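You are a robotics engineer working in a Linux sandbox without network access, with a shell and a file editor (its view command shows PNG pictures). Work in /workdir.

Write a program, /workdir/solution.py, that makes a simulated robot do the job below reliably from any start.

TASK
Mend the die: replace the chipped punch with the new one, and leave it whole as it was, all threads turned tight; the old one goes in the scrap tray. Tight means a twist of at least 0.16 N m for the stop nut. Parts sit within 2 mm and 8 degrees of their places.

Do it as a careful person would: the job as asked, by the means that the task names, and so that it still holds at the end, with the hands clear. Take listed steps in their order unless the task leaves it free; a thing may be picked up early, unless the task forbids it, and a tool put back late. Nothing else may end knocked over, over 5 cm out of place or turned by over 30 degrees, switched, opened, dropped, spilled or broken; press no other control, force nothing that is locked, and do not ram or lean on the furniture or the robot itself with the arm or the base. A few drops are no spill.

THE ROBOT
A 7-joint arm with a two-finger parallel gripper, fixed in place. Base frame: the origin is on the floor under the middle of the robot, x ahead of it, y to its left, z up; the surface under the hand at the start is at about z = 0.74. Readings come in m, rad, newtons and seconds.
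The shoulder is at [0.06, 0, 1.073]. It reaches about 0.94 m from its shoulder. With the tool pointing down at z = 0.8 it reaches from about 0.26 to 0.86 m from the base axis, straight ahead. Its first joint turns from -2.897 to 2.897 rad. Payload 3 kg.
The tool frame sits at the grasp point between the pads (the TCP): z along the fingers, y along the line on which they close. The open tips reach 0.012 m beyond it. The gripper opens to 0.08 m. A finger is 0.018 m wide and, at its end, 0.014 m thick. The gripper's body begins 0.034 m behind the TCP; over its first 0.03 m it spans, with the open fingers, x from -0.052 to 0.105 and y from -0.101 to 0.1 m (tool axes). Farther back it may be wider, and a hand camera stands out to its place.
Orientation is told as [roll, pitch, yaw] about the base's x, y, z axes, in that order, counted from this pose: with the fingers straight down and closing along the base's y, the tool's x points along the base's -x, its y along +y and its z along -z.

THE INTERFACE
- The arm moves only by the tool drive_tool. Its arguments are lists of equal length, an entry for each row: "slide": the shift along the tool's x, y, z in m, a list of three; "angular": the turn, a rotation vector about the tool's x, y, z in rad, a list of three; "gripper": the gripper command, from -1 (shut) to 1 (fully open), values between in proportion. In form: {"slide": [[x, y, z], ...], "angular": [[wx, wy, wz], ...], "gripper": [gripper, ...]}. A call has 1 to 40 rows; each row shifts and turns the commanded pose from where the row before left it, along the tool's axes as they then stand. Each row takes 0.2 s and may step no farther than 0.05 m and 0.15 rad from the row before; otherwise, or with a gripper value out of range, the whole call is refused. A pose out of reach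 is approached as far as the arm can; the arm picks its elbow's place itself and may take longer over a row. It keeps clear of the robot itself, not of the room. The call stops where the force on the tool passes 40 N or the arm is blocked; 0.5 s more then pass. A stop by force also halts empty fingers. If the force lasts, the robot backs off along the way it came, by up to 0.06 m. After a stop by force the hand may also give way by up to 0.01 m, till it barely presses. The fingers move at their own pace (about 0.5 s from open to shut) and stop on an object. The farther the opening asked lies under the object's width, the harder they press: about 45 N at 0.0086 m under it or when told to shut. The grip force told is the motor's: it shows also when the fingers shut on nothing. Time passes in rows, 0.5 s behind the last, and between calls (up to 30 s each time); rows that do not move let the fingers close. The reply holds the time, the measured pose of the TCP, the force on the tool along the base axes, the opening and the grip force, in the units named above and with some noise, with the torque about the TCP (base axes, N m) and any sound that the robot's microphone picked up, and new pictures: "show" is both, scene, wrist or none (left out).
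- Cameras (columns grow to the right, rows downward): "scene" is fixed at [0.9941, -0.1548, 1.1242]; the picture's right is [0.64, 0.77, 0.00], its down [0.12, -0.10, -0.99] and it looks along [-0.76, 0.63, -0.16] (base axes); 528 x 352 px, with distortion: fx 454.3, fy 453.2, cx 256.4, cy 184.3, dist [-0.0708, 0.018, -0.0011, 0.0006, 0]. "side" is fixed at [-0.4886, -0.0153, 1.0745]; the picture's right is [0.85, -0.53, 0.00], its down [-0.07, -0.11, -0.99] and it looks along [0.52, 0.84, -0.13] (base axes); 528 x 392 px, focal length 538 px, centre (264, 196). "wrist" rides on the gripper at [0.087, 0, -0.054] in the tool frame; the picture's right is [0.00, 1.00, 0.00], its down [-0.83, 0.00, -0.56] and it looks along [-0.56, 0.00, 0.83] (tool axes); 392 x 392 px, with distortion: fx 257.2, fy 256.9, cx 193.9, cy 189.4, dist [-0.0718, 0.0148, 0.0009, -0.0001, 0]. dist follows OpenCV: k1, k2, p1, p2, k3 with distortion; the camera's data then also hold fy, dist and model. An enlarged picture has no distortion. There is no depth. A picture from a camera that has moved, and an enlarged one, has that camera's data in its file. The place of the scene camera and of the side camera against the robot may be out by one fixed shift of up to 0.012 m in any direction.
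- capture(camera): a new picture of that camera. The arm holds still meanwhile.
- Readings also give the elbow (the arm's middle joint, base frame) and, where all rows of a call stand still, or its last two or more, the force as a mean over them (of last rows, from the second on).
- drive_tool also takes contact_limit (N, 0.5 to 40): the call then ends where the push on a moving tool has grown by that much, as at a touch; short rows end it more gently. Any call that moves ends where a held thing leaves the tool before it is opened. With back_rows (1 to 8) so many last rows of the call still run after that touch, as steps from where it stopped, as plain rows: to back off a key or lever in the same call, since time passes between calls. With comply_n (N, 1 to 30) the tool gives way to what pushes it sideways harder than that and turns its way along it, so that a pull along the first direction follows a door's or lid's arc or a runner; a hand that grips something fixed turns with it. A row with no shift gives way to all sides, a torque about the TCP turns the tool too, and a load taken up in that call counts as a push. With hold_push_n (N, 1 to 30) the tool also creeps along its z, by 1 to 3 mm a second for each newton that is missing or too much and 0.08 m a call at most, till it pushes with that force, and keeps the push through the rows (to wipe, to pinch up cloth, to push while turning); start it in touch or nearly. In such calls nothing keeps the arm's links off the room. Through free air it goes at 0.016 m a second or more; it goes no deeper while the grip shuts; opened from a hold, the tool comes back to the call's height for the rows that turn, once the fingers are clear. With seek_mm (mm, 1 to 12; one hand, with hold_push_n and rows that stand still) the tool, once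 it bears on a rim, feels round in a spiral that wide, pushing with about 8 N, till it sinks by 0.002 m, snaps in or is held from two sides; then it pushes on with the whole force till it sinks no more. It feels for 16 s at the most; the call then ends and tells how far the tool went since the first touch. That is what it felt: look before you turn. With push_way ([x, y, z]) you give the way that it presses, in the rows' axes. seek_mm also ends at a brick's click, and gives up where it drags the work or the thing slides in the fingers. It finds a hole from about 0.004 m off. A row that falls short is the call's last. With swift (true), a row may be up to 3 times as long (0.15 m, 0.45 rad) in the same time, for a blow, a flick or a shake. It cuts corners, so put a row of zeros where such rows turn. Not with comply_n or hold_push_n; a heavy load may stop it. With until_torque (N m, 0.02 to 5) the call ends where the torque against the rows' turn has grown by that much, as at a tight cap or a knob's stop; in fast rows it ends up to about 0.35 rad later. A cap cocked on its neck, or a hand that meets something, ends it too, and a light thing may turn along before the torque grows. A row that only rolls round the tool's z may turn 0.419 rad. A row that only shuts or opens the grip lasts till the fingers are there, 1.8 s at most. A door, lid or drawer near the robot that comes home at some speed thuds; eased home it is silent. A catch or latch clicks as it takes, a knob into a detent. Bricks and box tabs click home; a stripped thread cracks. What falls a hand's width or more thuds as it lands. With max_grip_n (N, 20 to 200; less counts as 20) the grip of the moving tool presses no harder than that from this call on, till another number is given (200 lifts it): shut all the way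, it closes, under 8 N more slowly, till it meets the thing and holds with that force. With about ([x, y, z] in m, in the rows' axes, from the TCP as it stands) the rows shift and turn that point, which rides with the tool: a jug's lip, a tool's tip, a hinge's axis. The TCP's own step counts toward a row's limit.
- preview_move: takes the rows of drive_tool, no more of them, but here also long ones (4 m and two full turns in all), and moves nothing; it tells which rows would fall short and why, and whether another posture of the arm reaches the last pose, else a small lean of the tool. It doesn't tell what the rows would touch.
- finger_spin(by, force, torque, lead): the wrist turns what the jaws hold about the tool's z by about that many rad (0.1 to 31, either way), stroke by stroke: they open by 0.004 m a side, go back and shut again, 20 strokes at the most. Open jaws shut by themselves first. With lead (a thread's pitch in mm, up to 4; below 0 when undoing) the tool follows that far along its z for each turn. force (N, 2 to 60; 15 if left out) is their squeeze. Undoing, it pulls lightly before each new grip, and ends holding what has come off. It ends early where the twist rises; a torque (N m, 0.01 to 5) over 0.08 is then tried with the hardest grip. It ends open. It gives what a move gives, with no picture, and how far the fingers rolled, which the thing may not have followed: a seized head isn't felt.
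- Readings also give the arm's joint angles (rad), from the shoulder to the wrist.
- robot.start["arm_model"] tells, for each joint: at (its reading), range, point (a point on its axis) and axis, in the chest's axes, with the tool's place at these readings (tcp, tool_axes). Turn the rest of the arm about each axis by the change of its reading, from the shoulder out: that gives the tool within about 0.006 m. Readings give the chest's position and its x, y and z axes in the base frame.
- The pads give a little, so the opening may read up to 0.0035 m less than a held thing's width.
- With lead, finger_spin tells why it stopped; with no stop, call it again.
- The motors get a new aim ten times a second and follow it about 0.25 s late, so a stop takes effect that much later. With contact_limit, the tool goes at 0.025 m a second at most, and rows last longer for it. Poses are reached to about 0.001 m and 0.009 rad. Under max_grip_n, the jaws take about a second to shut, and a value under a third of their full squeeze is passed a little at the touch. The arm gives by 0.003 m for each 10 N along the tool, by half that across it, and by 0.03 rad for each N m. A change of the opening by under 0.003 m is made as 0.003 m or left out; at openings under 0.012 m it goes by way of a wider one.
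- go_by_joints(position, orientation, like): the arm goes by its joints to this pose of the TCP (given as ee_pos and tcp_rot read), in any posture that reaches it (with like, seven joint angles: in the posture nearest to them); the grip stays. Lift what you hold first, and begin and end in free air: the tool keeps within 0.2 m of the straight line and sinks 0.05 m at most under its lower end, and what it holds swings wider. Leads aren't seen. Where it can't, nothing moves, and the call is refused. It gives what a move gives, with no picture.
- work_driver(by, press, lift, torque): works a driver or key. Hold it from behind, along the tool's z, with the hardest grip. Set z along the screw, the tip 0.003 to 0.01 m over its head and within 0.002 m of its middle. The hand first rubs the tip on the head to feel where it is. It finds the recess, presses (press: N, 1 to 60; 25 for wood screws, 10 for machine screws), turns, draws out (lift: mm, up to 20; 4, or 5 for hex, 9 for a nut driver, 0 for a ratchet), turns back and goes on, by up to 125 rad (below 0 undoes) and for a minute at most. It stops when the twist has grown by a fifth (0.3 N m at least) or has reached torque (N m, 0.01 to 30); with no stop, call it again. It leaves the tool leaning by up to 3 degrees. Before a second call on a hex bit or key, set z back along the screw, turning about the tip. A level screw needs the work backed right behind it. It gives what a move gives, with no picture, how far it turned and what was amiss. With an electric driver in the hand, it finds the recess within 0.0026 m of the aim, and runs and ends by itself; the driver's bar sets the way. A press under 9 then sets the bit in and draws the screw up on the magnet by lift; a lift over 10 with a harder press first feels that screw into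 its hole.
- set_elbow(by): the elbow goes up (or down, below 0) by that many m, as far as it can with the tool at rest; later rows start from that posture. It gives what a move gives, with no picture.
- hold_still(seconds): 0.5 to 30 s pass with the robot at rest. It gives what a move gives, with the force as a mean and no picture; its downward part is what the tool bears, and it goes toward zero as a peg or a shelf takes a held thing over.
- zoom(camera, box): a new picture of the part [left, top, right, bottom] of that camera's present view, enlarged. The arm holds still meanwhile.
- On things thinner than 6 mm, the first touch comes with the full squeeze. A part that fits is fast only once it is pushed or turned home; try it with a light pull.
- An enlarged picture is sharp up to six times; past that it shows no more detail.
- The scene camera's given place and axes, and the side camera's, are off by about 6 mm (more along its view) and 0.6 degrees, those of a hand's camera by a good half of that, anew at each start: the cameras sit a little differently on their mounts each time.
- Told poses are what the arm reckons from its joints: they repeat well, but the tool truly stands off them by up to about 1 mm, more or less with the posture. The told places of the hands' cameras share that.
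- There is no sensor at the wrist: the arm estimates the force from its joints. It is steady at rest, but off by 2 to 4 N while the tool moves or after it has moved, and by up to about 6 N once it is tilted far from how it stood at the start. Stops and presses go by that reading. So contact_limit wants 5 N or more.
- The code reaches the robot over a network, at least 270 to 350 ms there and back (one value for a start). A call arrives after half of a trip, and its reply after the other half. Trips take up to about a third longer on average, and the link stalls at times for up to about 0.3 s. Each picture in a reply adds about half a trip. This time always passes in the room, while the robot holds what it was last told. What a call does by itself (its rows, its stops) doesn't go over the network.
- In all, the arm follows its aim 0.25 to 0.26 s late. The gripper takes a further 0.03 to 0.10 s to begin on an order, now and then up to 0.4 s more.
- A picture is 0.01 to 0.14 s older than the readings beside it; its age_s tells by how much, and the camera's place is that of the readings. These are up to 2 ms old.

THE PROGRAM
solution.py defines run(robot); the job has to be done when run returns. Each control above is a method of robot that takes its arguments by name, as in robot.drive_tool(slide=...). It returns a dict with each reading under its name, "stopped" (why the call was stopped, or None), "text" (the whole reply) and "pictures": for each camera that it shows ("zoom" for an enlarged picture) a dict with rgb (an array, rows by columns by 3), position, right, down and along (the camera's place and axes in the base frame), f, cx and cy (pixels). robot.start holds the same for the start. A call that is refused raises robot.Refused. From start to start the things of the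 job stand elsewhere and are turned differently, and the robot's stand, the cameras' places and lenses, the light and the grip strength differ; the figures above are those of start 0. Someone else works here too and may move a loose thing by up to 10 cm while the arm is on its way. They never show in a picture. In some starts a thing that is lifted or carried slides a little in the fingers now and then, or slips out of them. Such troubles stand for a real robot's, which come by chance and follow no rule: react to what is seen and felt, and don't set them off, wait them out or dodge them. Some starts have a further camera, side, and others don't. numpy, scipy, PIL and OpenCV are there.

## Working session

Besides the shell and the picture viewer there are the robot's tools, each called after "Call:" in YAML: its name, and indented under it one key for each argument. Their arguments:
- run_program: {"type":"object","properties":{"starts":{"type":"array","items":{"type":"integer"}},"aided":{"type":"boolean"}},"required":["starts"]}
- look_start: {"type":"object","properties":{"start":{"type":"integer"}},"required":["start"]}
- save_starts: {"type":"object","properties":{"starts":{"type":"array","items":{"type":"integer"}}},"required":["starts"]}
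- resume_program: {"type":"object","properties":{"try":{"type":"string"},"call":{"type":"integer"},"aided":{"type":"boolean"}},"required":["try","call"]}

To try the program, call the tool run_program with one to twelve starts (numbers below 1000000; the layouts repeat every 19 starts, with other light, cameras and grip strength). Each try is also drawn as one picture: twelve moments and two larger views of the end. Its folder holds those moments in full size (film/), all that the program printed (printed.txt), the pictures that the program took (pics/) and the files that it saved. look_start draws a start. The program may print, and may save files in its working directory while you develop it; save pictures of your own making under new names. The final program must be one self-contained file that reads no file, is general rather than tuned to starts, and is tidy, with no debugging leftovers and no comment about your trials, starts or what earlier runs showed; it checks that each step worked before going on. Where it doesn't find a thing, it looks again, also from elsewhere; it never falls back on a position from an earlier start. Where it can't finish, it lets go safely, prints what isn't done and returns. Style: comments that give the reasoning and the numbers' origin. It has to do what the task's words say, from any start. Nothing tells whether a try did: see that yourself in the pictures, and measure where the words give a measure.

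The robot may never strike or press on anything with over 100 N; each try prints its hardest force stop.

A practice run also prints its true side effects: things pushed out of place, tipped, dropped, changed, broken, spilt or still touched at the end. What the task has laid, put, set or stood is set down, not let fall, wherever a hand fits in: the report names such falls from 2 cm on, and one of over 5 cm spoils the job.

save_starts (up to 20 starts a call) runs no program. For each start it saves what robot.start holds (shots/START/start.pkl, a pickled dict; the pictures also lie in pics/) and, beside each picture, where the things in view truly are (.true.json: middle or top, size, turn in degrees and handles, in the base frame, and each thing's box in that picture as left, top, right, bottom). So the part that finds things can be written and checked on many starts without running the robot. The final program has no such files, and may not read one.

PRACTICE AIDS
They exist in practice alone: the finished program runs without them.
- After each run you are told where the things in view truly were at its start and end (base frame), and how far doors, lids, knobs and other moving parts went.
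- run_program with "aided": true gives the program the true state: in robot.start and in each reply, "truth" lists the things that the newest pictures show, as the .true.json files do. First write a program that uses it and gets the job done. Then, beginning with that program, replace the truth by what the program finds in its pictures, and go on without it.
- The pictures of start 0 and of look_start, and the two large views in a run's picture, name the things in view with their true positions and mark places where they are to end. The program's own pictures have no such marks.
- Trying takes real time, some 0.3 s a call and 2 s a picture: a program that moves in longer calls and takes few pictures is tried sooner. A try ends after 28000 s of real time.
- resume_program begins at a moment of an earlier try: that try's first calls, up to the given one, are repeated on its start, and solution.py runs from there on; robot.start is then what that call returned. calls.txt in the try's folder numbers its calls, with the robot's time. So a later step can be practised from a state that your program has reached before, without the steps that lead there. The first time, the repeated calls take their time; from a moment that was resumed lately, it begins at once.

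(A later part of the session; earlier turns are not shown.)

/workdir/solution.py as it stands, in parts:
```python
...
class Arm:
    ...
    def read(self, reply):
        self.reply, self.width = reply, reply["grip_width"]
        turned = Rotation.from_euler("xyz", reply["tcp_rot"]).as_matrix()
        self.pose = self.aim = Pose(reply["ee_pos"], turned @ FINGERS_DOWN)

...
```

Call:
run_program:
  starts: [6,4,15,18]

```text
start 6: the program ran to its end; ended at 2840 s after 684 calls; force stops 0; side effects: none; picture: runs/038_start6/film.png
truly, at the start (base frame, m): die ring middle [0.459, 0.615, 0.769], turned -45.0 degrees; die spring middle [0.423, 0.652, 0.778], turned -45.0 degrees; die spring middle [0.496, 0.578, 0.778], turned -45.0 degrees; punch plate middle [0.459, 0.615, 0.803], turned -45.0 degrees; punch middle [0.648, 0.47, 0.758], turned -62.0 degrees; backing pad middle [0.459, 0.615, 0.824], turned -45.0 degrees; shank plate middle [0.459, 0.615, 0.847], turned -45.0 degrees; stop nut middle [0.423, 0.652, 0.847], turned -45.0 degrees; stop nut middle [0.496, 0.578, 0.847], turned -45.0 degrees; chipped punch middle [0.459, 0.615, 0.804], turned -45.0 degrees; die scrap top [0.71, 0.392, 0.744], turned -45.0 degrees
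truly, at the end (base frame, m): die ring middle [0.459, 0.615, 0.769], turned -45.0 degrees; die spring middle [0.423, 0.652, 0.778], turned -45.0 degrees; die spring middle [0.496, 0.578, 0.778], turned -45.0 degrees; punch plate middle [0.459, 0.615, 0.803], turned -45.0 degrees; punch middle [0.535, 0.645, 0.752], turned 145.0 degrees; backing pad middle [0.283, 0.638, 0.746], turned -75.0 degrees; shank plate middle [0.48, 0.438, 0.757], turned -45.0 degrees; stop nut middle [0.381, 0.537, 0.747], turned 134.0 degrees; stop nut middle [0.331, 0.587, 0.747], turned 139.0 degrees; chipped punch middle [0.71, 0.391, 0.762], turned -74.0 degrees; die scrap top [0.71, 0.392, 0.744], turned -45.0 degrees; die leaflet middle [0.505, 0.831, 0.873], turned -43.0 degrees; punch stand middle [0.664, 0.551, 0.751], turned -45.0 degrees; scrap tray middle [0.71, 0.392, 0.755], turned -45.0 degrees
  found [236.  32.  19.] tilt 0
  found [   1. -217.   19.] tilt 90
  found [140. -99.  14.] tilt 115
OVERTURNED
  found [140. -99.  13.] tilt 115
shank plate: it is not where it should be
  found [ 141. -170.   17.] tilt 0
new punch: DROP travel [  0.  -0. 184.]
  found [33. 74. 12.] tilt 76
new punch: there is no room to grip it
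  found [33. 74. 13.] tilt 76
new punch: there is no room to grip it
  found [33. 74. 13.] tilt 76
new punch: there is no room to grip it
  found [32. 74. 13.] tilt 76
new punch: there is no room to grip it
  found [32. 74. 13.] tilt 76
new punch: there is no room to grip it
  found [33. 75. 13.] tilt 76
new punch: there is no room to grip it
  found [33. 74. 13.] tilt 76
new punch: there is no room to grip it
  found [32. 74. 14.] tilt 76
new punch: there is no room to grip it
  found [33. 74. 13.] tilt 76
new punch: there is no room to grip it
  found [33. 74. 13.] tilt 76
new punch: there is no room to grip it
  found [33. 75. 13.] tilt 76
new punch: there is no room to grip it
Stopped: the new punch would not go to its place. Not done: fit the new punch; fit the bac

start 4: the program ran to its end; ended at 2580 s after 753 calls; force stops 0; side effects: none; picture: runs/038_start4/film.png
truly, at the start (base frame, m): die ring middle [0.609, 0.46, 0.769], turned -90.0 degrees; die spring middle [0.609, 0.512, 0.778], turned -90.0 degrees; die spring middle [0.609, 0.408, 0.778], turned -90.0 degrees; punch plate middle [0.61, 0.46, 0.803], turned -90.0 degrees; punch middle [0.724, 0.26, 0.751], turned -76.0 degrees; backing pad middle [0.61, 0.46, 0.824], turned -90.0 degrees; shank plate middle [0.61, 0.46, 0.847], turned -90.0 degrees; stop nut middle [0.609, 0.512, 0.847], turned -90.0 degrees; stop nut middle [0.609, 0.408, 0.847], turned -90.0 degrees; chipped punch middle [0.61, 0.46, 0.804], turned -90.0 degrees; die scrap top [0.629, 0.125, 0.744], turned -90.0 degrees; punch stand middle [0.66, 0.263, 0.751], turned -75.0 degrees; scrap tray middle [0.629, 0.125, 0.755], turned -90.0 degrees
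truly, at the end (base frame, m): die ring middle [0.609, 0.46, 0.769], turned -90.0 degrees; die spring middle [0.61, 0.512, 0.778], turned -90.0 degrees; die spring middle [0.61, 0.408, 0.778], turned -90.0 degrees; punch plate middle [0.61, 0.46, 0.803], turned -90.0 degrees; punch middle [0.61, 0.46, 0.804], turned -106.0 degrees; backing pad middle [0.61, 0.461, 0.824], turned -29.0 degrees; shank plate middle [0.609, 0.46, 0.847], turned -90.0 degrees; stop nut middle [0.609, 0.512, 0.847], turned -120.0 degrees; stop nut middle [0.609, 0.408, 0.847], turned 89.0 degrees; chipped punch middle [0.63, 0.124, 0.762], turned -123.0 degrees; die scrap top [0.63, 0.125, 0.744], turned -90.0 degrees; punch stand middle [0.66, 0.263, 0.751], turned -75.0 degrees; die leaflet middle [0.886, 0.501, 0.873], turned -94.0 degrees; scrap tray middle [0.63, 0.125, 0.755], turned -90.0 degrees
  found [199. 115.  12.] tilt 77
  found [   1. -227.   20.] tilt 90
  found [ 140. -108.   15.] tilt 115
OVERTURNED
  found [ 140. -108.   15.] tilt 115
shank plate: it is not where it should be
  found [ 137. -169.   18.] tilt 0
new punch: DROP rise [193. 126. 185.]
  found [202. 113.  12.] tilt 76
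PAD UNSEATED
shank plate: DROP rise [ 141. -110.   98.]
  found [ 141. -110.   17.] tilt 0
  found [-141. -110.    6.] tilt 0
The left nut is tight: it holds 0.29 N m.
The right nut is tight: it holds 0.29 N m.
The die is mended.

start 15: the program ran to its end; ended at 2350 s after 673 calls; force stops 0; side effects: none; picture: runs/038_start15/film.png
truly, at the start (base frame, m): die ring middle [0.389, 0.686, 0.769], turned -45.0 degrees; die spring middle [0.352, 0.722, 0.778], turned -45.0 degrees; die spring middle [0.425, 0.649, 0.778], turned -45.0 degrees; punch plate middle [0.389, 0.686, 0.803], turned -45.0 degrees; punch middle [0.5, 0.516, 0.758], turned -155.0 degrees; backing pad middle [0.389, 0.686, 0.824], turned -45.0 degrees; shank plate middle [0.389, 0.686, 0.847], turned -45.0 degrees; stop nut middle [0.352, 0.722, 0.847], turned -45.0 degrees; stop nut middle [0.425, 0.649, 0.847], turned -45.0 degrees; chipped punch middle [0.389, 0.686, 0.804], turned -45.0 degrees; die scrap top [0.64, 0.463, 0.744], turned -45.0 degrees
truly, at the end (base frame, m): die ring middle [0.389, 0.686, 0.769], turned -45.0 degrees; die spring middle [0.352, 0.722, 0.778], turned -45.0 degrees; die spring middle [0.425, 0.649, 0.778], turned -45.0 degrees; punch plate middle [0.389, 0.686, 0.803], turned -45.0 degrees; punch middle [0.389, 0.686, 0.804], turned -136.0 degrees; backing pad middle [0.389, 0.686, 0.824], turned 16.0 degrees; shank plate middle [0.389, 0.686, 0.847], turned -45.0 degrees; stop nut middle [0.352, 0.722, 0.847], turned 122.0 degrees; stop nut middle [0.425, 0.649, 0.847], turned 122.0 degrees; chipped punch middle [0.641, 0.464, 0.762], turned -81.0 degrees; die leaflet middle [0.469, 0.915, 0.873], turned -42.0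 degrees; punch stand middle [0.594, 0.622, 0.751], turned -45.0 degrees; scrap tray middle [0.64, 0.463, 0.755], turned -45.0 degrees
  found [198. -41.  18.] tilt 0
  found [   1. -217.   19.] tilt 89
  found [141. -98.  14.] tilt 115
OVERTURNED
  found [141. -98.  14.] tilt 115
shank plate: it is not where it should be
  found [ 144. -170.   18.] tilt 0
new punch: DROP travel [  1.   1. 185.]
  found [14. -3. 85.] tilt 0
new punch: stopped in row 3: the held thing left the tool; the commanded pose is now the m
  found [12. -3. 85.] tilt 0
PAD UNSEATED
shank plate: DROP rise [ 140. -109.  119.]
  found [ 140. -109.   16.] tilt 0
  found [-140. -110.    6.] tilt 0
The left nut is tight: it holds 0.34 N m.
The right nut is tight: it holds 0.25 N m.
The die is mended.

start 18: the program ran to its end; ended at 2108 s after 606 calls; force stops 0; side effects: none; picture: runs/038_start18/film.png
truly, at the start (base frame, m): die ring middle [0.659, 0.31, 0.769], turned -90.0 degrees; die spring middle [0.659, 0.362, 0.778], turned -90.0 degrees; die spring middle [0.659, 0.258, 0.778], turned -90.0 degrees; punch plate middle [0.66, 0.31, 0.803], turned -90.0 degrees; punch middle [0.75, 0.336, 0.758], turned 156.0 degrees; backing pad middle [0.66, 0.31, 0.824], turned -90.0 degrees; shank plate middle [0.66, 0.31, 0.847], turned -90.0 degrees; stop nut middle [0.659, 0.362, 0.847], turned -90.0 degrees; stop nut middle [0.659, 0.258, 0.847], turned -90.0 degrees; chipped punch middle [0.66, 0.31, 0.804], turned -90.0 degrees; die scrap top [0.679, -0.025, 0.744], turned -90.0 degrees
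truly, at the end (base frame, m): die ring middle [0.659, 0.31, 0.769], turned -86.0 degrees; die spring middle [0.66, 0.362, 0.778], turned -90.0 degrees; die spring middle [0.66, 0.258, 0.778], turned -90.0 degrees; punch plate middle [0.66, 0.31, 0.803], turned -90.0 degrees; punch middle [0.489, 0.307, 0.752], turned 60.0 degrees; backing pad middle [0.549, 0.45, 0.746], turned -120.0 degrees; shank plate middle [0.551, 0.171, 0.757], turned -90.0 degrees; stop nut middle [0.549, 0.309, 0.747], turned 95.0 degrees; stop nut middle [0.548, 0.38, 0.747], turned 79.0 degrees; chipped punch middle [0.679, -0.023, 0.762], turned -122.0 degrees; die scrap top [0.68, -0.025, 0.744], turned -90.0 degrees; punch stand middle [0.76, 0.12, 0.751], turned -90.0 degrees; die leaflet middle [0.912, 0.364, 0.873], turned -89.0 degrees; scrap tray middle [0.68, -0.025, 0.755], turned -90.0 degrees
  found [-26.  90.  19.] tilt 0
  found [   0. -227.   19.] tilt 90
  found [ 140. -107.   14.] tilt 114
OVERTURNED
  found [ 140. -108.   13.] tilt 115
shank plate: it is not where it should be
  found [ 145. -169.   17.] tilt 0
new punch: DROP travel [ -4.  13. 185.]
  found [-119.   59.   11.] tilt 77
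new punch: it is not where it should be
  found [   3. -171.   11.] tilt 80
new punch: it has shifted
new punch: it is not where it should be
  found [  -3. -105.   14.] tilt 0
new punch: it is not where it should be
  found [   1. -117.   14.] tilt 0
new punch: it has shifted
new punch: it is not in the fingers
  found [  -3. -100.   20.] tilt 0
new punch: it is not where it should be
  found [   4. -118.   17.] tilt 0
new punch: it is not where it should be
  found [   5. -118.   13.] tilt 0
new punch: it has shifted
new punch: it is not in the fingers
Stopped: the new punch would not go to its place. Not done: fit the new punch; fit the bac
```

```bash
cd /workdir && awk 'length>120' src/*.py; cat mk.sh; wc -l src/*.py; ls dev; tail -60 runs/038_start18/trace.txt
```

```text
#!/bin/sh
# ./mk.sh dev -> solution.py with the logging wrapper; ./mk.sh -> plain
cd /workdir; cat src/*.py > solution.py
[ "$1" = dev ] && cat dev/wrap.py $2 >> solution.py
python -c "import solution" && wc -l solution.py
  221 src/a_geom.py
   57 src/b_parts.py
  201 src/c_vision.py
  156 src/d_find.py
  170 src/e_arm.py
  341 src/f_bench.py
  111 src/g_plan.py
  361 src/h_job.py
 1618 total
dims.py
dimsF.py
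drop.py
drop2.py
drop3.py
drop4.py
e1.py
e2.py
e3.py
e4.py
e5.py
e6.py
e7.py
e8.py
e9.py
ed.py
ends.py
flip.py
grid.py
layouts.pkl
lib0.py
mont.py
ov.py
seq.py
show.py
skew.py
solution_026.py
solution_031.py
solution_033.py
src_022
src_026
src_031
src_033
src_exp
stats.py
stow.py
t1.py
t10.py
t11.py
t12.py
t13.py
t14.py
t15.py
t16.py
t17.py
t18.py
t19.py
t2.py
t20.py
t21.py
t22.py
t23.py
t24.py
t25.py
t26.py
t27.py
t28.py
t29.py
t3.py
t30.py
t31.py
t32.py
t33.py
t34.py
t35.py
t36.py
t4.py
t5.py
t6.py
t7.py
t8.py
t9.py
tr.py
wrap.py
564 drive_tool withdraw/rise/_dropping/go {} t 2006.9 [0.5591, 0.313, 0.9251] [0.002, 0.002, 0.005] F [-2.2, -2.2, -0.2] M [0.22, -0.2, -0.08] w 0.0379 0.1 None {}
565 preview_move <genexpr>/view_from/gets_to/can_go 
566 preview_move view_from/travel/gets_to/can_go 
567 drive_tool view_from/travel/_dropping/go {} t 2009.8 [0.549, 0.3081, 0.9247] [0.002, 0.199, 0.56] F [-0.6, -1.4, 0.1] M [-0.02, -0.08, -0.15] w 0.0799 0.2 None {}
568 drive_tool view_from/travel/_dropping/go {} t 2011.2 [0.5486, 0.3085, 0.8973] [0.002, 0.199, 0.559] F [-0.8, -1.4, 1.8] M [0.21, -0.12, 0.01] w 0.0799 0.1 None {}
569 zoom _told/search/examine/any_pose 
   fit any_pose PUNCH 0.74 at [0.5413 0.3066 0.7395] moved [-17.5  -6.8 -13.7] tilt 0.9 turn [-0.1  0.9  0. ]
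   fit any_pose PUNCH 0.52 at [0.543  0.3075 0.7843] moved [-15.8  -5.9  -5. ] tilt 173.4 turn [ 6.3 -1.7  0. ]
   fit any_pose PUNCH 0.42 at [0.5709 0.3158 0.7561] moved [-6.   2.3 -4.9] tilt 75.9 turn [-1.3 16.1  3.5]
570 preview_move surveys/view_from/gets_to/can_go 
571 drive_tool view_from/rise/_dropping/go {} t 2023.3 [0.5484, 0.3084, 0.9254] [0.002, 0.199, 0.559] F [-0.5, -1.1, -0.4] M [0.04, -0.06, -0.06] w 0.0799 0.1 None {}
572 preview_move view_from/travel/gets_to/can_go 
573 drive_tool view_from/travel/_dropping/go {} t 2030.1 [0.506, 0.2851, 1.0267] [0.0, 0.604, -2.613] F [-2.7, -2.8, 0.4] M [0.25, -0.24, -0.1] w 0.0799 0.0 None {}
574 zoom search/examine/surveys/survey 
   fit spot_block STAND 0.94 at [0.7602 0.1198 0.7408] moved [ -1.2 -10.4   0. ] tilt 0.0 turn [ 0.   0.  90.5]
>>>   found [   4. -118.   17.] tilt 0
575 preview_move take/travel/gets_to/can_go 
576 drive_tool take/travel/_dropping/go {} t 2040.8 [0.5418, 0.3069, 0.9256] [0.005, 0.002, 0.004] F [-2.0, -1.8, 0.1] M [0.23, -0.3, 0.03] w 0.0382 0.1 None {}
577 drive_tool take/travel/_dropping/go {} t 2043.0 [0.5419, 0.3064, 0.8216] [0.0, -0.005, 0.005] F [-0.7, -2.2, 0.0] M [0.28, -0.11, -0.05] w 0.0382 0.1 None {}
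578 zoom carry_out/seat/take/see 
   fit see PUNCH 0.45 at [0.5323 0.3092 0.7376] moved [-9.   2.6 -1.9] tilt 0.9 turn [ 0.3 -0.9 -0. ]
>>> new punch: it is not where it should be
579 drive_tool withdraw/rise/_dropping/go {} t 2046.4 [0.5418, 0.3066, 0.8514] [0.0, -0.005, 0.005] F [-2.6, -2.5, -0.3] M [0.2, -0.27, -0.04] w 0.0382 0.1 None {}
580 drive_tool withdraw/rise/_dropping/go {} t 2048.1 [0.5416, 0.307, 0.925] [0.0, -0.005, 0.005] F [-1.1, -2.1, -0.3] M [0.24, -0.18, 0.09] w 0.0382 0.0 None {}
581 preview_move <genexpr>/view_from/gets_to/can_go 
582 preview_move view_from/travel/gets_to/can_go 
583 drive_tool view_from/travel/_dropping/go {} t 2051.1 [0.5315, 0.3014, 0.9248] [-0.005, 0.201, 0.563] F [-1.3, -2.7, -1.7] M [0.18, -0.1, 0.04] w 0.0799 0.1 None {}
584 drive_tool view_from/travel/_dropping/go {} t 2052.6 [0.5323, 0.3013, 0.8974] [-0.005, 0.201, 0.562] F [-1.0, -1.6, 0.8] M [0.05, -0.16, -0.09] w 0.0799 0.1 None {}
585 zoom _told/search/examine/any_pose 
   fit any_pose PUNCH 0.73 at [0.542  0.3051 0.7362] moved [  0.1  -1.3 -17.4] tilt 0.6 turn [ 0.3 -0.5 -0. ]
   fit any_pose PUNCH 0.47 at [0.5458 0.3084 0.7847] moved [ 3.9  2.  -4.9] tilt 177.9 turn [-1.6  1.5 -0. ]
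   fit any_pose PUNCH 0.48 at [0.5691 0.3146 0.7551] moved [ 9.1  8.1 -6.2] tilt 74.2 turn [-3.  15.9  3.7]
586 preview_move surveys/view_from/gets_to/can_go 
587 drive_tool view_from/rise/_dropping/go {} t 2065.3 [0.5328, 0.3018, 0.9245] [-0.005, 0.199, 0.562] F [0.2, -2.5, -1.6] M [0.11, 0.14, -0.01] w 0.0799 0.0 None {}
588 preview_move view_from/travel/gets_to/can_go 
589 drive_tool view_from/travel/_dropping/go {} t 2072.1 [0.507, 0.2833, 1.0271] [-0.004, 0.597, -2.62] F [-1.4, -1.4, -0.2] M [0.08, -0.17, -0.08] w 0.0799 0.0 None {}
590 zoom search/examine/surveys/survey 
   fit spot_block STAND 0.93 at [0.76   0.1199 0.7408] moved [-1.1 -9.9  0. ] tilt 0.0 turn [ 0.   0.  90.5]
>>>   found [   5. -118.   13.] tilt 0
591 preview_move take/travel/gets_to/can_go 
592 drive_tool take/travel/_dropping/go {} t 2082.6 [0.5424, 0.3052, 0.9253] [0.005, 0.004, 0.007] F [-1.5, -2.8, -0.7] M [0.28, -0.18, -0.05] w 0.0379 0.1 None {}
593 drive_tool take/travel/_dropping/go {} t 2084.9 [0.5419, 0.3046, 0.8184] [0.0, -0.002, 0.007] F [-2.4, -2.8, -0.9] M [0.29, -0.26, 0.01] w 0.0379 0.1 None {}
594 zoom carry_out/seat/take/see 
   fit see PUNCH 0.55 at [0.5367 0.3087 0.7323] moved [-5.3  3.6 -3.9] tilt 0.6 turn [ 0.6 -0.2 -0. ]
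>>> new punch: it has shifted
595 drive_tool withdraw/rise/_dropping/go {} t 2088.2 [0.5414, 0.3048, 0.8488] [0.0, -0.002, 0.007] F [-0.5, -2.0, 0.0] M [0.22, -0.15, -0.03] w 0.0379 0.1 None {}
596 drive_tool withdraw/rise/_dropping/go {} t 2090.1 [0.5418, 0.305, 0.9249] [0.0, -0.002, 0.007] F [-2.7, -2.7, -0.4] M [0.33, -0.26, -0.05] w 0.0379 0.0 None {}
597 preview_move take/travel/gets_to/can_go 
598 drive_tool take/travel/_dropping/go {} t 2091.8 [0.5372, 0.3087, 0.9248] [0.0, -0.002, -0.002] F [-1.2, -2.4, 0.3] M [0.26, -0.16, -0.12] w 0.0379 0.2 None {}
599 drive_tool take/travel/_dropping/go {} t 2094.1 [0.5367, 0.3087, 0.8144] [-0.002, 0.0, 0.0] F [-0.6, -1.9, 0.7] M [0.29, -0.1, -0.04] w 0.0379 0.2 None {}
600 zoom carry_out/seat/take/see 
   fit see PUNCH 0.53 at [0.5365 0.3094 0.7315] moved [-0.2  0.7 -0.8] tilt 1.0 turn [ 1.  -0.3  0. ]
601 drive_tool carry_out/seat/take/creep {'contact_limit': 10} t 2098.4 [0.5363, 0.3096, 0.7686] [-0.002, 0.0, 0.007] F [-0.9, -1.8, -0.5] M [0.16, -0.15, 0.04] w 0.0379 0.0 None {}
602 drive_tool carry_out/seat/take/grip {'max_grip_n': 40} t 2099.8 [0.5363, 0.3096, 0.7687] [-0.002, 0.0, 0.007] F [-0.9, -1.9, -0.4] M [0.16, -0.16, 0.06] w 0.0 30.3 None {}
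>>> new punch: it is not in the fingers
603 drive_tool carry_out/seat/withdraw/grip {'max_grip_n': 200} t 2101.2 [0.5363, 0.3096, 0.7687] [-0.002, 0.0, 0.007] F [-0.9, -1.8, -0.5] M [0.15, -0.17, 0.06] w 0.0379 0.1 None {}
604 drive_tool withdraw/rise/_dropping/go {} t 2103.7 [0.5362, 0.31, 0.799] [-0.002, 0.0, 0.007] F [-1.3, -1.7, -1.1] M [0.22, -0.14, -0.02] w 0.0379 0.0 None {}
605 drive_tool withdraw/rise/_dropping/go {} t 2105.9 [0.5373, 0.3097, 0.925] [-0.002, 0.0, 0.007] F [0.0, -3.0, 0.3] M [0.36, -0.1, -0.12] w 0.0379 0.0 None {}
>>> Stopped: the new punch would not go to its place. Not done: fit the new punch; fit the backing pad; no unseat; fit the shank plate; screw the left nut tight; screw the right nut tight; check the tray; check the die.
606 drive_tool stand_clear/rise/_dropping/go {} t 2107.6 [0.537, 0.3098, 0.9852] [-0.002, 0.0, 0.007] F [-0.5, -3.2, -0.6] M [0.36, -0.21, -0.2] w 0.0379 0.0 None {}
```

```bash
cd /workdir && ./mk.sh && python -c "import ast;ast.parse(open('solution.py').read())" && wc -l solution.py && sed -n 1,420p solution.py
```

```text
1618 solution.py
1618 solution.py
"""Mend the die: take off its two stop nuts, the shank plate and the backing pad, put the chipped
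punch in the scrap tray and the new one in its place, build the die up again and tighten the nuts.

The die and its parts are described as simple solids. Fitting their edges to enlarged pictures of
the hand camera gives their poses to a few tenths of a millimetre, and the same solids, with one
of the hand, tell which grips are clear. Each part is looked at before it is gripped, in the
fingers, and after it is set down; one that has been moved or has slipped is sought and taken anew.

Lengths are in metres and angles in radians, unless said otherwise.
"""

from contextlib import suppress
from functools import lru_cache, partial
from itertools import islice, product

import cv2
import numpy as np
from scipy.optimize import least_squares
from scipy.spatial.transform import Rotation

MM = 0.001
UP = np.array([0.0, 0.0, 1.0])
TABLE = 0.74  # as told, and only a first guess: the die's foot gives the true level
SHOULDER = np.array([0.06, 0.0, 1.073])  # as told


# ---------------------------------------------------------------- geometry

def turn(vector):
    """The matrix of a rotation vector."""
    return cv2.Rodrigues(np.asarray(vector, float))[0]


def turn_z(angle):
    return turn([0.0, 0.0, angle])


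def turn_vector(R):
    return Rotation.from_matrix(R).as_rotvec()


def wrap(angle, period=2 * np.pi):
    return (angle + period / 2) % period - period / 2


def norm(v):
    return float(np.linalg.norm(v))


def circle(steps):
    return np.arange(steps) * 2 * np.pi / steps


def azimuth(p):
    """The point's bearing from the shoulder."""
    return float(np.arctan2(p[1] - SHOULDER[1], p[0] - SHOULDER[0]))


def at_height(p, z):
    return np.array([p[0], p[1], z])


class Pose:
    """A rigid placement: local points x lie at R x + t."""

    def __init__(self, t=(0, 0, 0), R=None):
        self.t = np.array(t, float)
        self.R = np.eye(3) if R is None else np.array(R, float)

    def __call__(self, x):
        return np.asarray(x, float) @ self.R.T + self.t

    def __mul__(self, other):
        return Pose(self(other.t), self.R @ other.R)

    def inverse(self):
        return Pose(-self.R.T @ self.t, self.R.T)

    def shifted(self, by):
        return Pose(self.t + by, self.R)

    def nudged(self, x):
        """Shifted by x[:3] and turned by x[3:] about its own origin, in outer axes."""
        return Pose(self.t + x[:3], turn(x[3:]) @ self.R)

    @property
    def heading(self):
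        """Direction of the local y axis, as a turn about the vertical."""
        return float(np.arctan2(-self.R[0, 1], self.R[1, 1]))

    @property
    def tilt(self):
        """Angle of the local z axis from the vertical."""
        return float(np.arccos(np.clip(self.R[2, 2], -1, 1)))


class Shape:
    """Cylinders and slabs: the edges they show and the space they fill. Built in mm, used in m."""

    def __init__(self):
        self.points, self.tangents = np.zeros((0, 3)), np.zeros((0, 3))
        self.walls, self.cylinders, self.boxes = [], [], []

    def _add(self, points, tangents):
        self.points = np.vstack([self.points, points * MM])
        self.tangents = np.vstack([self.tangents, tangents])
        return self

    def ring(self, r, z, x=0, y=0, start=0, span=2 * np.pi):
        """A level circle or arc of edge points."""
        n = max(3, int(r * span / 1.2))
        a = start + (np.arange(n) + 0.5) * span / n
        return self._add(np.c_[x + r * np.cos(a), y + r * np.sin(a), np.full(n, z)],
                         np.c_[-np.sin(a), np.cos(a), np.zeros(n)])

    def line(self, a, b):
        a, b = np.array(a, float), np.array(b, float)
        n = max(2, int(norm(b - a) / 2.5))
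        return self._add(a + np.outer((np.arange(n) + 0.5) / n, b - a),
                         np.tile((b - a) / norm(b - a), (n, 1)))

    def outline(self, hx, hy, z, corner):
        """A level rectangle of these half sizes, with rounded corners."""
        for s in (-1, 1):
            self.line((corner - hx, s * hy, z), (hx - corner, s * hy, z))
            self.line((s * hx, corner - hy, z), (s * hx, hy - corner, z))
        for i, (sx, sy) in enumerate(((1, 1), (-1, 1), (-1, -1), (1, -1))):
            self.ring(corner, z, sx * (hx - corner), sy * (hy - corner), i * np.pi / 2, np.pi / 2)
        return self

    def block(self, low, high):
        """A solid between two corners that shows no edges."""
        self.boxes.append((np.array(low) * MM, np.array(high) * MM))
        return self

    def box(self, xs, ys, zs):
        """A block between these limits, with its twelve edges."""
        for i in (0, 1):
            for k in (0, 1):
                self.line((xs[0], ys[i], zs[k]), (xs[1], ys[i], zs[k]))
                self.line((xs[i], ys[0], zs[k]), (xs[i], ys[1], zs[k]))
                self.line((xs[i], ys[k], zs[0]), (xs[i], ys[k], zs[1]))
        return self.block(*np.sort([xs, ys, zs]).T)

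    def slab(self, hx, hy, z0, z1, corner):
        self.outline(hx, hy, z0, corner).outline(hx, hy, z1, corner)
        self.block((-hx, corner - hy, z0), (hx, hy - corner, z1))
        return self.block((corner - hx, -hy, z0), (hx - corner, hy, z1))

    def rod(self, r, z0, z1, x=0, y=0, bevels=(0, 0)):
        """A cylinder with its two rims; a bevelled rim shows two edges, and None none."""
        self.walls.append(np.array([x, y, z0, z1, r]) * MM)
        inset = [b or 0 for b in bevels]
        self.cylinders.append(np.array([x, y, z0 + inset[0], z1 - inset[1], r]) * MM)
        for z, inward, bevel in ((z0, 1, bevels[0]), (z1, -1, bevels[1])):
            if bevel is not None:
                self.ring(r - bevel, z, x, y)
            if bevel:
                self.ring(r, z + inward * bevel, x, y)
        return self

    def join(self, other, x=0, y=0, z=0):
        d = np.array([x, y, z]) * MM
        self._add((other.points + d) / MM, other.tangents)
        for mine, theirs in ((self.walls, other.walls), (self.cylinders, other.cylinders)):
            mine += [c + [d[0], d[1], d[2], d[2], 0] for c in theirs]
        self.boxes += [(low + d, high + d) for low, high in other.boxes]
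        return self

    def corners(self):
        """For each solid, points whose convex hull it is."""
        for low, high in self.boxes:
            yield np.array(list(product(*zip(low, high))))
        for x, y, z0, z1, r in self.cylinders:
            yield np.array([(x + r * np.cos(a), y + r * np.sin(a), z) for a in circle(16) for z in (z0, z1)])

    def hides(self, points, eye, skin=0.3 * MM):
        """Which points are out of sight from the eye (both in this shape's frame). The solids
        shrink by the skin, so that they don't hide their own edges."""
        d = eye - points
        d[np.abs(d) < 1e-9] = 1e-9
        hidden = np.zeros(len(points), bool)
        for low, high in self.boxes:
            a, b = (low + skin - points) / d, (high - skin - points) / d
            hidden |= np.minimum(a, b).max(1).clip(0) < np.maximum(a, b).min(1).clip(None, 1)
        flat = (d[:, :2] ** 2).sum(1)
        for x, y, z0, z1, r in self.cylinders:
            o = points[:, :2] - [x, y]
            middle = -(o * d[:, :2]).sum(1) / flat
            half = np.sqrt((middle ** 2 - ((o ** 2).sum(1) - (r - skin) ** 2) / flat).clip(0))
            a, b = (z0 + skin - points[:, 2]) / d[:, 2], (z1 - skin - points[:, 2]) / d[:, 2]
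            hidden |= (np.maximum(middle - half, np.minimum(a, b)).clip(0)
                       < np.minimum(middle + half, np.maximum(a, b)).clip(None, 1))
        return hidden

    def edges(self, eye):
        """Points and tangents of the rims and outlines that are in sight from the eye."""
        points, tangents = [self.points], [self.tangents]
        for x, y, z0, z1, r in self.walls:
            d = eye[:2] - [x, y]
            if norm(d) > r:
                z = np.arange(z0 + MM, z1 - 0.7 * MM, MM)
                for side in (-1, 1):
                    a = np.arctan2(d[1], d[0]) + side * np.arccos(r / norm(d))
                    points.append(np.c_[np.tile([x + r * np.cos(a), y + r * np.sin(a)], (len(z), 1)), z])
                    tangents.append(np.tile(UP, (len(z), 1)))
        points, tangents = np.vstack(points), np.vstack(tangents)
        seen = ~self.hides(points, eye)
        return points[seen], tangents[seen]

    def distance(self, points):
        """How far each point is from the solid (0 inside)."""
        gap = np.full(len(points), np.inf)
        for low, high in self.boxes:
            out = np.maximum(low - points, points - high).clip(0)
            gap = np.minimum(gap, np.linalg.norm(out, axis=1))
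        for x, y, z0, z1, r in self.cylinders:
            radial = (np.hypot(points[:, 0] - x, points[:, 1] - y) - r).clip(0)
            axial = np.maximum(z0 - points[:, 2], points[:, 2] - z1).clip(0)
            gap = np.minimum(gap, np.hypot(radial, axial))
        return gap


# ---------------------------------------------------------------- the parts
# Sizes in mm, measured in enlarged hand-camera pictures. Each part's origin is the middle of
# its underside. The die's x runs from post to post and its y away from the robot.

POST = 52  # from the die's middle to each guide post

NUT = Shape().rod(13.95, 3, 13, bevels=(0, 0.5)).rod(8, 0, 3, bevels=(0, None)).ring(4.25, 13).ring(4.25, 0)
PAD = Shape().rod(17, 0, 12, bevels=(0, 0.6)).ring(13.5, 0)  # the ring is its recess for the punch's head
PUNCH = Shape().rod(13, 22, 36, bevels=(0, 1)).rod(8, 0, 22, bevels=(1, None))
PLATE = (Shape().slab(67.8, 19.8, 0, 10, 6).rod(9.9, 10, 33.6, bevels=(0, 1))
         .ring(7.1, 10, POST).ring(7.1, 10, -POST).ring(7.1, 0, POST).ring(7.1, 0, -POST))

# What stays in place: the base, the punch plate on its springs, and the posts with their studs.
FRAME = Shape().slab(91.7, 39.7, 0, 16.7, 3).slab(68, 20, 58, 67.9, 6)
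for _s in (-1, 1):
    FRAME.rod(7, 68, 100.5, _s * POST, bevels=(None, 0)).rod(3.9, 100.5, 114, _s * POST, bevels=(None, 0.9))
    FRAME.cylinders.append(np.array([_s * POST, 0, 17, 58, 12.5]) * MM)  # spring
    FRAME.ring(5.5, 21.8, _s * 80, 27).ring(5.5, 21.8, _s * 80, -27)  # bolt heads
FRAME.cylinders.append(np.array([0, 0, 17, 40, 18]) * MM)  # die ring
LEDGES = np.array([(-25, 0, 68), (25, 0, 68), *product((-66, -22, 22, 66), (-32, 32), (17,))]) * MM  # room for a part
WHOLE = Shape().join(FRAME).join(PAD, z=78).join(PLATE, z=90).join(NUT, POST, z=101).join(NUT, -POST, z=101)

STAND = Shape().slab(58, 25, 0, 22, 2)  # the wooden block for spare punches
HOLES = np.array([(-30, 0, 5), (30, 0, 5)]) * MM  # the floors of its two holes
TRAY = Shape().outline(55, 45, 30, 7).outline(52, 42, 30, 4).outline(55, 45, 0, 7)
TRAY.block((-53, -43, 0), (53, 43, 4))
for _s in (-1, 1):
    TRAY.block((_s * 53.5 - 1.5, -42, 0), (_s * 53.5 + 1.5, 42, 30))
    TRAY.block((-52, _s * 43.5 - 1.5, 0), (52, _s * 43.5 + 1.5, 30))
TRAY_FLOOR = np.array(list(product((0, -30, 30), (-18, 18), (4,)))) * MM  # one close look covers each


@lru_cache
def jaws(opening):
    """The fingers at this opening (mm) and the face of the gripper's body, in the tool frame."""
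    shape, h = Shape().box((-19, 19), (-100, 100), (-45, -34)), opening / 2
    for s in (-1, 1):
        shape.box((-9, 9), (s * h, s * (h + 14.5)), (-6, 12))
        shape.box((-10, 10), (s * (h + 7), s * (h + 20)), (-15, -6))
        shape.box((-10.5, 10.5), (s * (h + 7), s * (h + 26)), (-34, -15))
    return shape


@lru_cache
def hand(opening):
    """The jaws with the rest of the gripper, its camera and the wrist: the told sizes, with the
    finer ones taken from pictures of the fixed cameras."""
    shape = Shape().join(jaws(opening))
    for half, zs in ((23, (-62, -45)), (26, (-85, -62)), (33, (-105, -85))):
        shape.box((-half, half), (-101, 101), zs)
    shape.box((-54, -26), (-22, 22), (-85, -45))  # plug
    shape.box((26, 50), (-8, 8), (-100, -80)).box((50, 77), (-8, 8), (-92, -68))  # stalk
    shape.box((76, 113), (-14, 14), (-83, -46))  # camera
    shape.box((-28, 28), (-92, -40), (-137, -105))  # the knob on the last link
    return shape.rod(46, -160, -105).rod(53, -280, -160)  # the arm's last two links


# ---------------------------------------------------------------- fitting shapes to pictures

class View:
    """A picture without distortion, its camera's pose, and the things known to block its sight."""

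    def __init__(self, picture, mount=None, blockers=(), grey=None):
        rgb = np.ascontiguousarray(picture["rgb"], np.uint8)
        self.f, self.centre = picture["f"], np.array([picture["cx"], picture["cy"]])
        if picture.get("dist") is not None:
            K = np.array([[self.f, 0, self.centre[0]], [0, self.f, self.centre[1]], [0, 0, 1]])
            lens = K.copy()
            lens[1, 1] = picture.get("fy", self.f)
            rgb = cv2.undistort(rgb, lens, np.array(picture["dist"], float), None, K)
        axes = np.column_stack([picture["right"], picture["down"], picture["along"]])
        self.told = Pose(picture["position"], Rotation.from_matrix(axes).as_matrix())
        self.camera = self.told * mount if mount else self.told
        self.blockers = list(blockers)
        self.rgb = rgb
        self.size = np.array(rgb.shape[1::-1])
        # On a log scale an edge is as strong in shade as in light; the offset keeps grain in
        # the blacks from counting as edges.
        self.log = np.log(rgb.astype(np.float32) + 25)
        self._slopes = {}
        # The table fills most of a whole picture, so its median takes out the colour cast.
        self.grey = np.median(rgb.reshape(-1, 3), axis=0) if grey is None else grey
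        self.hsv = cv2.cvtColor(np.float32(cv2.GaussianBlur(rgb, (0, 0), 0.7) / self.grey), cv2.COLOR_RGB2HSV)

    def project(self, points):
        q = self.camera.inverse()(points)
        return self.centre + self.f * q[..., :2] / np.maximum(q[..., 2:], 1e-3)

    def inside(self, pixels, margin=3):
        return ((pixels >= margin) & (pixels <= self.size - 1 - margin)).all(-1)

    def on_plane(self, pixels, z):
        """Where the rays through these pixels meet the level z."""
        pixels = np.atleast_2d(pixels)
        rays = np.c_[(pixels - self.centre) / self.f, np.ones(len(pixels))] @ self.camera.R.T
        return self.camera.t + rays * ((z - self.camera.t[2]) / np.minimum(rays[:, 2], -1e-3))[:, None]

    def scale(self, point):
        """Pixels per metre at that point."""
        return self.f / max(self.camera.inverse()(point)[2], 0.02)

    def blocked(self, points):
        """Which points lie behind a known thing, taken a little larger for its pose's error."""
        hidden = np.zeros(len(points), bool)
        for shape, pose in self.blockers:
            back = pose.inverse()
            hidden |= shape.hides(back(points), back(self.camera.t), skin=-0.7 * MM)
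        return hidden

    def coloured(self, colour):
        return cv2.inRange(self.hsv, *np.array(colour, np.float32).T.copy()) > 0

    def at(self, image, points):
        """The image's values where these points appear; 0 outside the picture."""
        pixels = self.project(points)
        u, v = np.moveaxis(pixels.round().clip(0, self.size - 1).astype(int), -1, 0)
        return image[v, u] * self.inside(pixels, 0)

    def covered(self, things, margin=0):
        """The pixels that these (shape, pose) pairs fill, and so many more around them."""
        mask = np.zeros(self.rgb.shape[:2], np.uint8)
        for shape, pose in things:
            for corners in shape.corners():
                pixels = self.project(pose(corners)).clip(-2e4, 2e4)
                cv2.fillConvexPoly(mask, cv2.convexHull(pixels.round().astype(np.int32)), 1)
        return cv2.dilate(mask, np.ones((2 * margin + 1,) * 2, np.uint8)) > 0

    def slopes(self, blur):
        """The x and y gradients of the three colours, scaled so that a step reads as its height."""
        if blur not in self._slopes:
            soft = cv2.GaussianBlur(self.log, (0, 0), blur)
            gain = np.sqrt(2 * np.pi * (blur ** 2 + 1)) / 8
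            self._slopes[blur] = [cv2.Sobel(soft, -1, *d, scale=gain) for d in ((1, 0), (0, 1))]
        return self._slopes[blur]

    def contrast(self, pixels, normals, blur):
        """Edge strength across and along the given normals, at rows of pixels."""
        where = pixels.astype(np.float32)
        gx, gy = (np.concatenate([cv2.remap(g, where[i:i + 30000], None, cv2.INTER_LINEAR)
                                  for i in range(0, len(where), 30000)]) for g in self.slopes(blur))
        nx, ny = normals[..., :1].astype(np.float32), normals[..., 1:].astype(np.float32)
        return (np.sqrt(((gx * nx + gy * ny) ** 2).mean(-1)),
                np.sqrt(((gy * nx - gx * ny) ** 2).mean(-1)))

    def outline(self, shape, pose, clip=True):
        """The shape's edge points in sight: local points, pixels and normals in the picture."""
        points, tangents = shape.edges(pose.inverse()(self.camera.t))
        pixels = self.project(pose(points))
        along = self.project(pose(points + 1e-4 * tangents)) - pixels
        normals = along[:, ::-1] * [1, -1] / (np.linalg.norm(along, axis=1, keepdims=True) + 1e-12)
        keep = self.inside(pixels) & ~self.blocked(pose(points)) if clip else slice(None)
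        return points[keep], pixels[keep], normals[keep]


FAINT = 0.035  # an edge of this log contrast stands clear of the grain and the table's smudges
# A shape's edges agree with a picture by 0.7 to 0.9 where it is, and mostly under 0.45 elsewhere.
# Bare steel mirrors the table, so a third of its outline may not show.
SURE, FOUND, LIKELY = 0.72, 0.6, 0.48
FEWEST = 40  # edge points that have to be in sight: half the rim of a nut


def edge_worth(across, along):
    """0 to 1: is there an edge that runs the expected way? Strong clutter gains nothing."""
    return across ** 2 / (across ** 2 + 6 * along ** 2 + FAINT ** 2)


def agreement(views, shape, pose):
    """Mean worth of the picture's edges where the shape should show some, to within a pixel."""
    worth = []
    for view in views:
        _, pixels, normals = view.outline(shape, pose)
        if len(pixels):
            spots = pixels[:, None] + np.array([-1, 0, 1])[None, :, None] * normals[:, None]
            worth.append(edge_worth(*view.contrast(spots, normals[:, None], 1.0)).max(1))
    worth = np.concatenate(worth) if worth else np.zeros(0)
    return float(worth.sum() / max(len(worth), FEWEST))


def sweep(views, shape, pose, shifts, blur=1.5, most=80):
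    """Edge agreement of the shape at each of many small shifts."""
    total, count = np.zeros(len(shifts)), np.zeros(len(shifts))
    for view in views:
        points, _, normals = view.outline(shape, pose, clip=False)
        pick = np.linspace(0, len(points) - 1, min(most, len(points))).astype(int)
        world = pose(points[pick])[None] + shifts[:, None]
        pixels = view.project(world)
        seen = view.inside(pixels)
        if view.blockers:
            seen &= ~view.blocked(world.reshape(-1, 3)).reshape(seen.shape)
        total += (edge_worth(*view.contrast(pixels, normals[pick][None], blur)) * seen).sum(1)
        count += seen.sum(1)
    return total / np.maximum(count, most / 2)


def grid(*reaches, step):
    """Shifts on a lattice out to the given reach along x, y and z."""
    axes = [np.arange(-round(r / step), round(r / step) + 1) * step for r in reaches]
```

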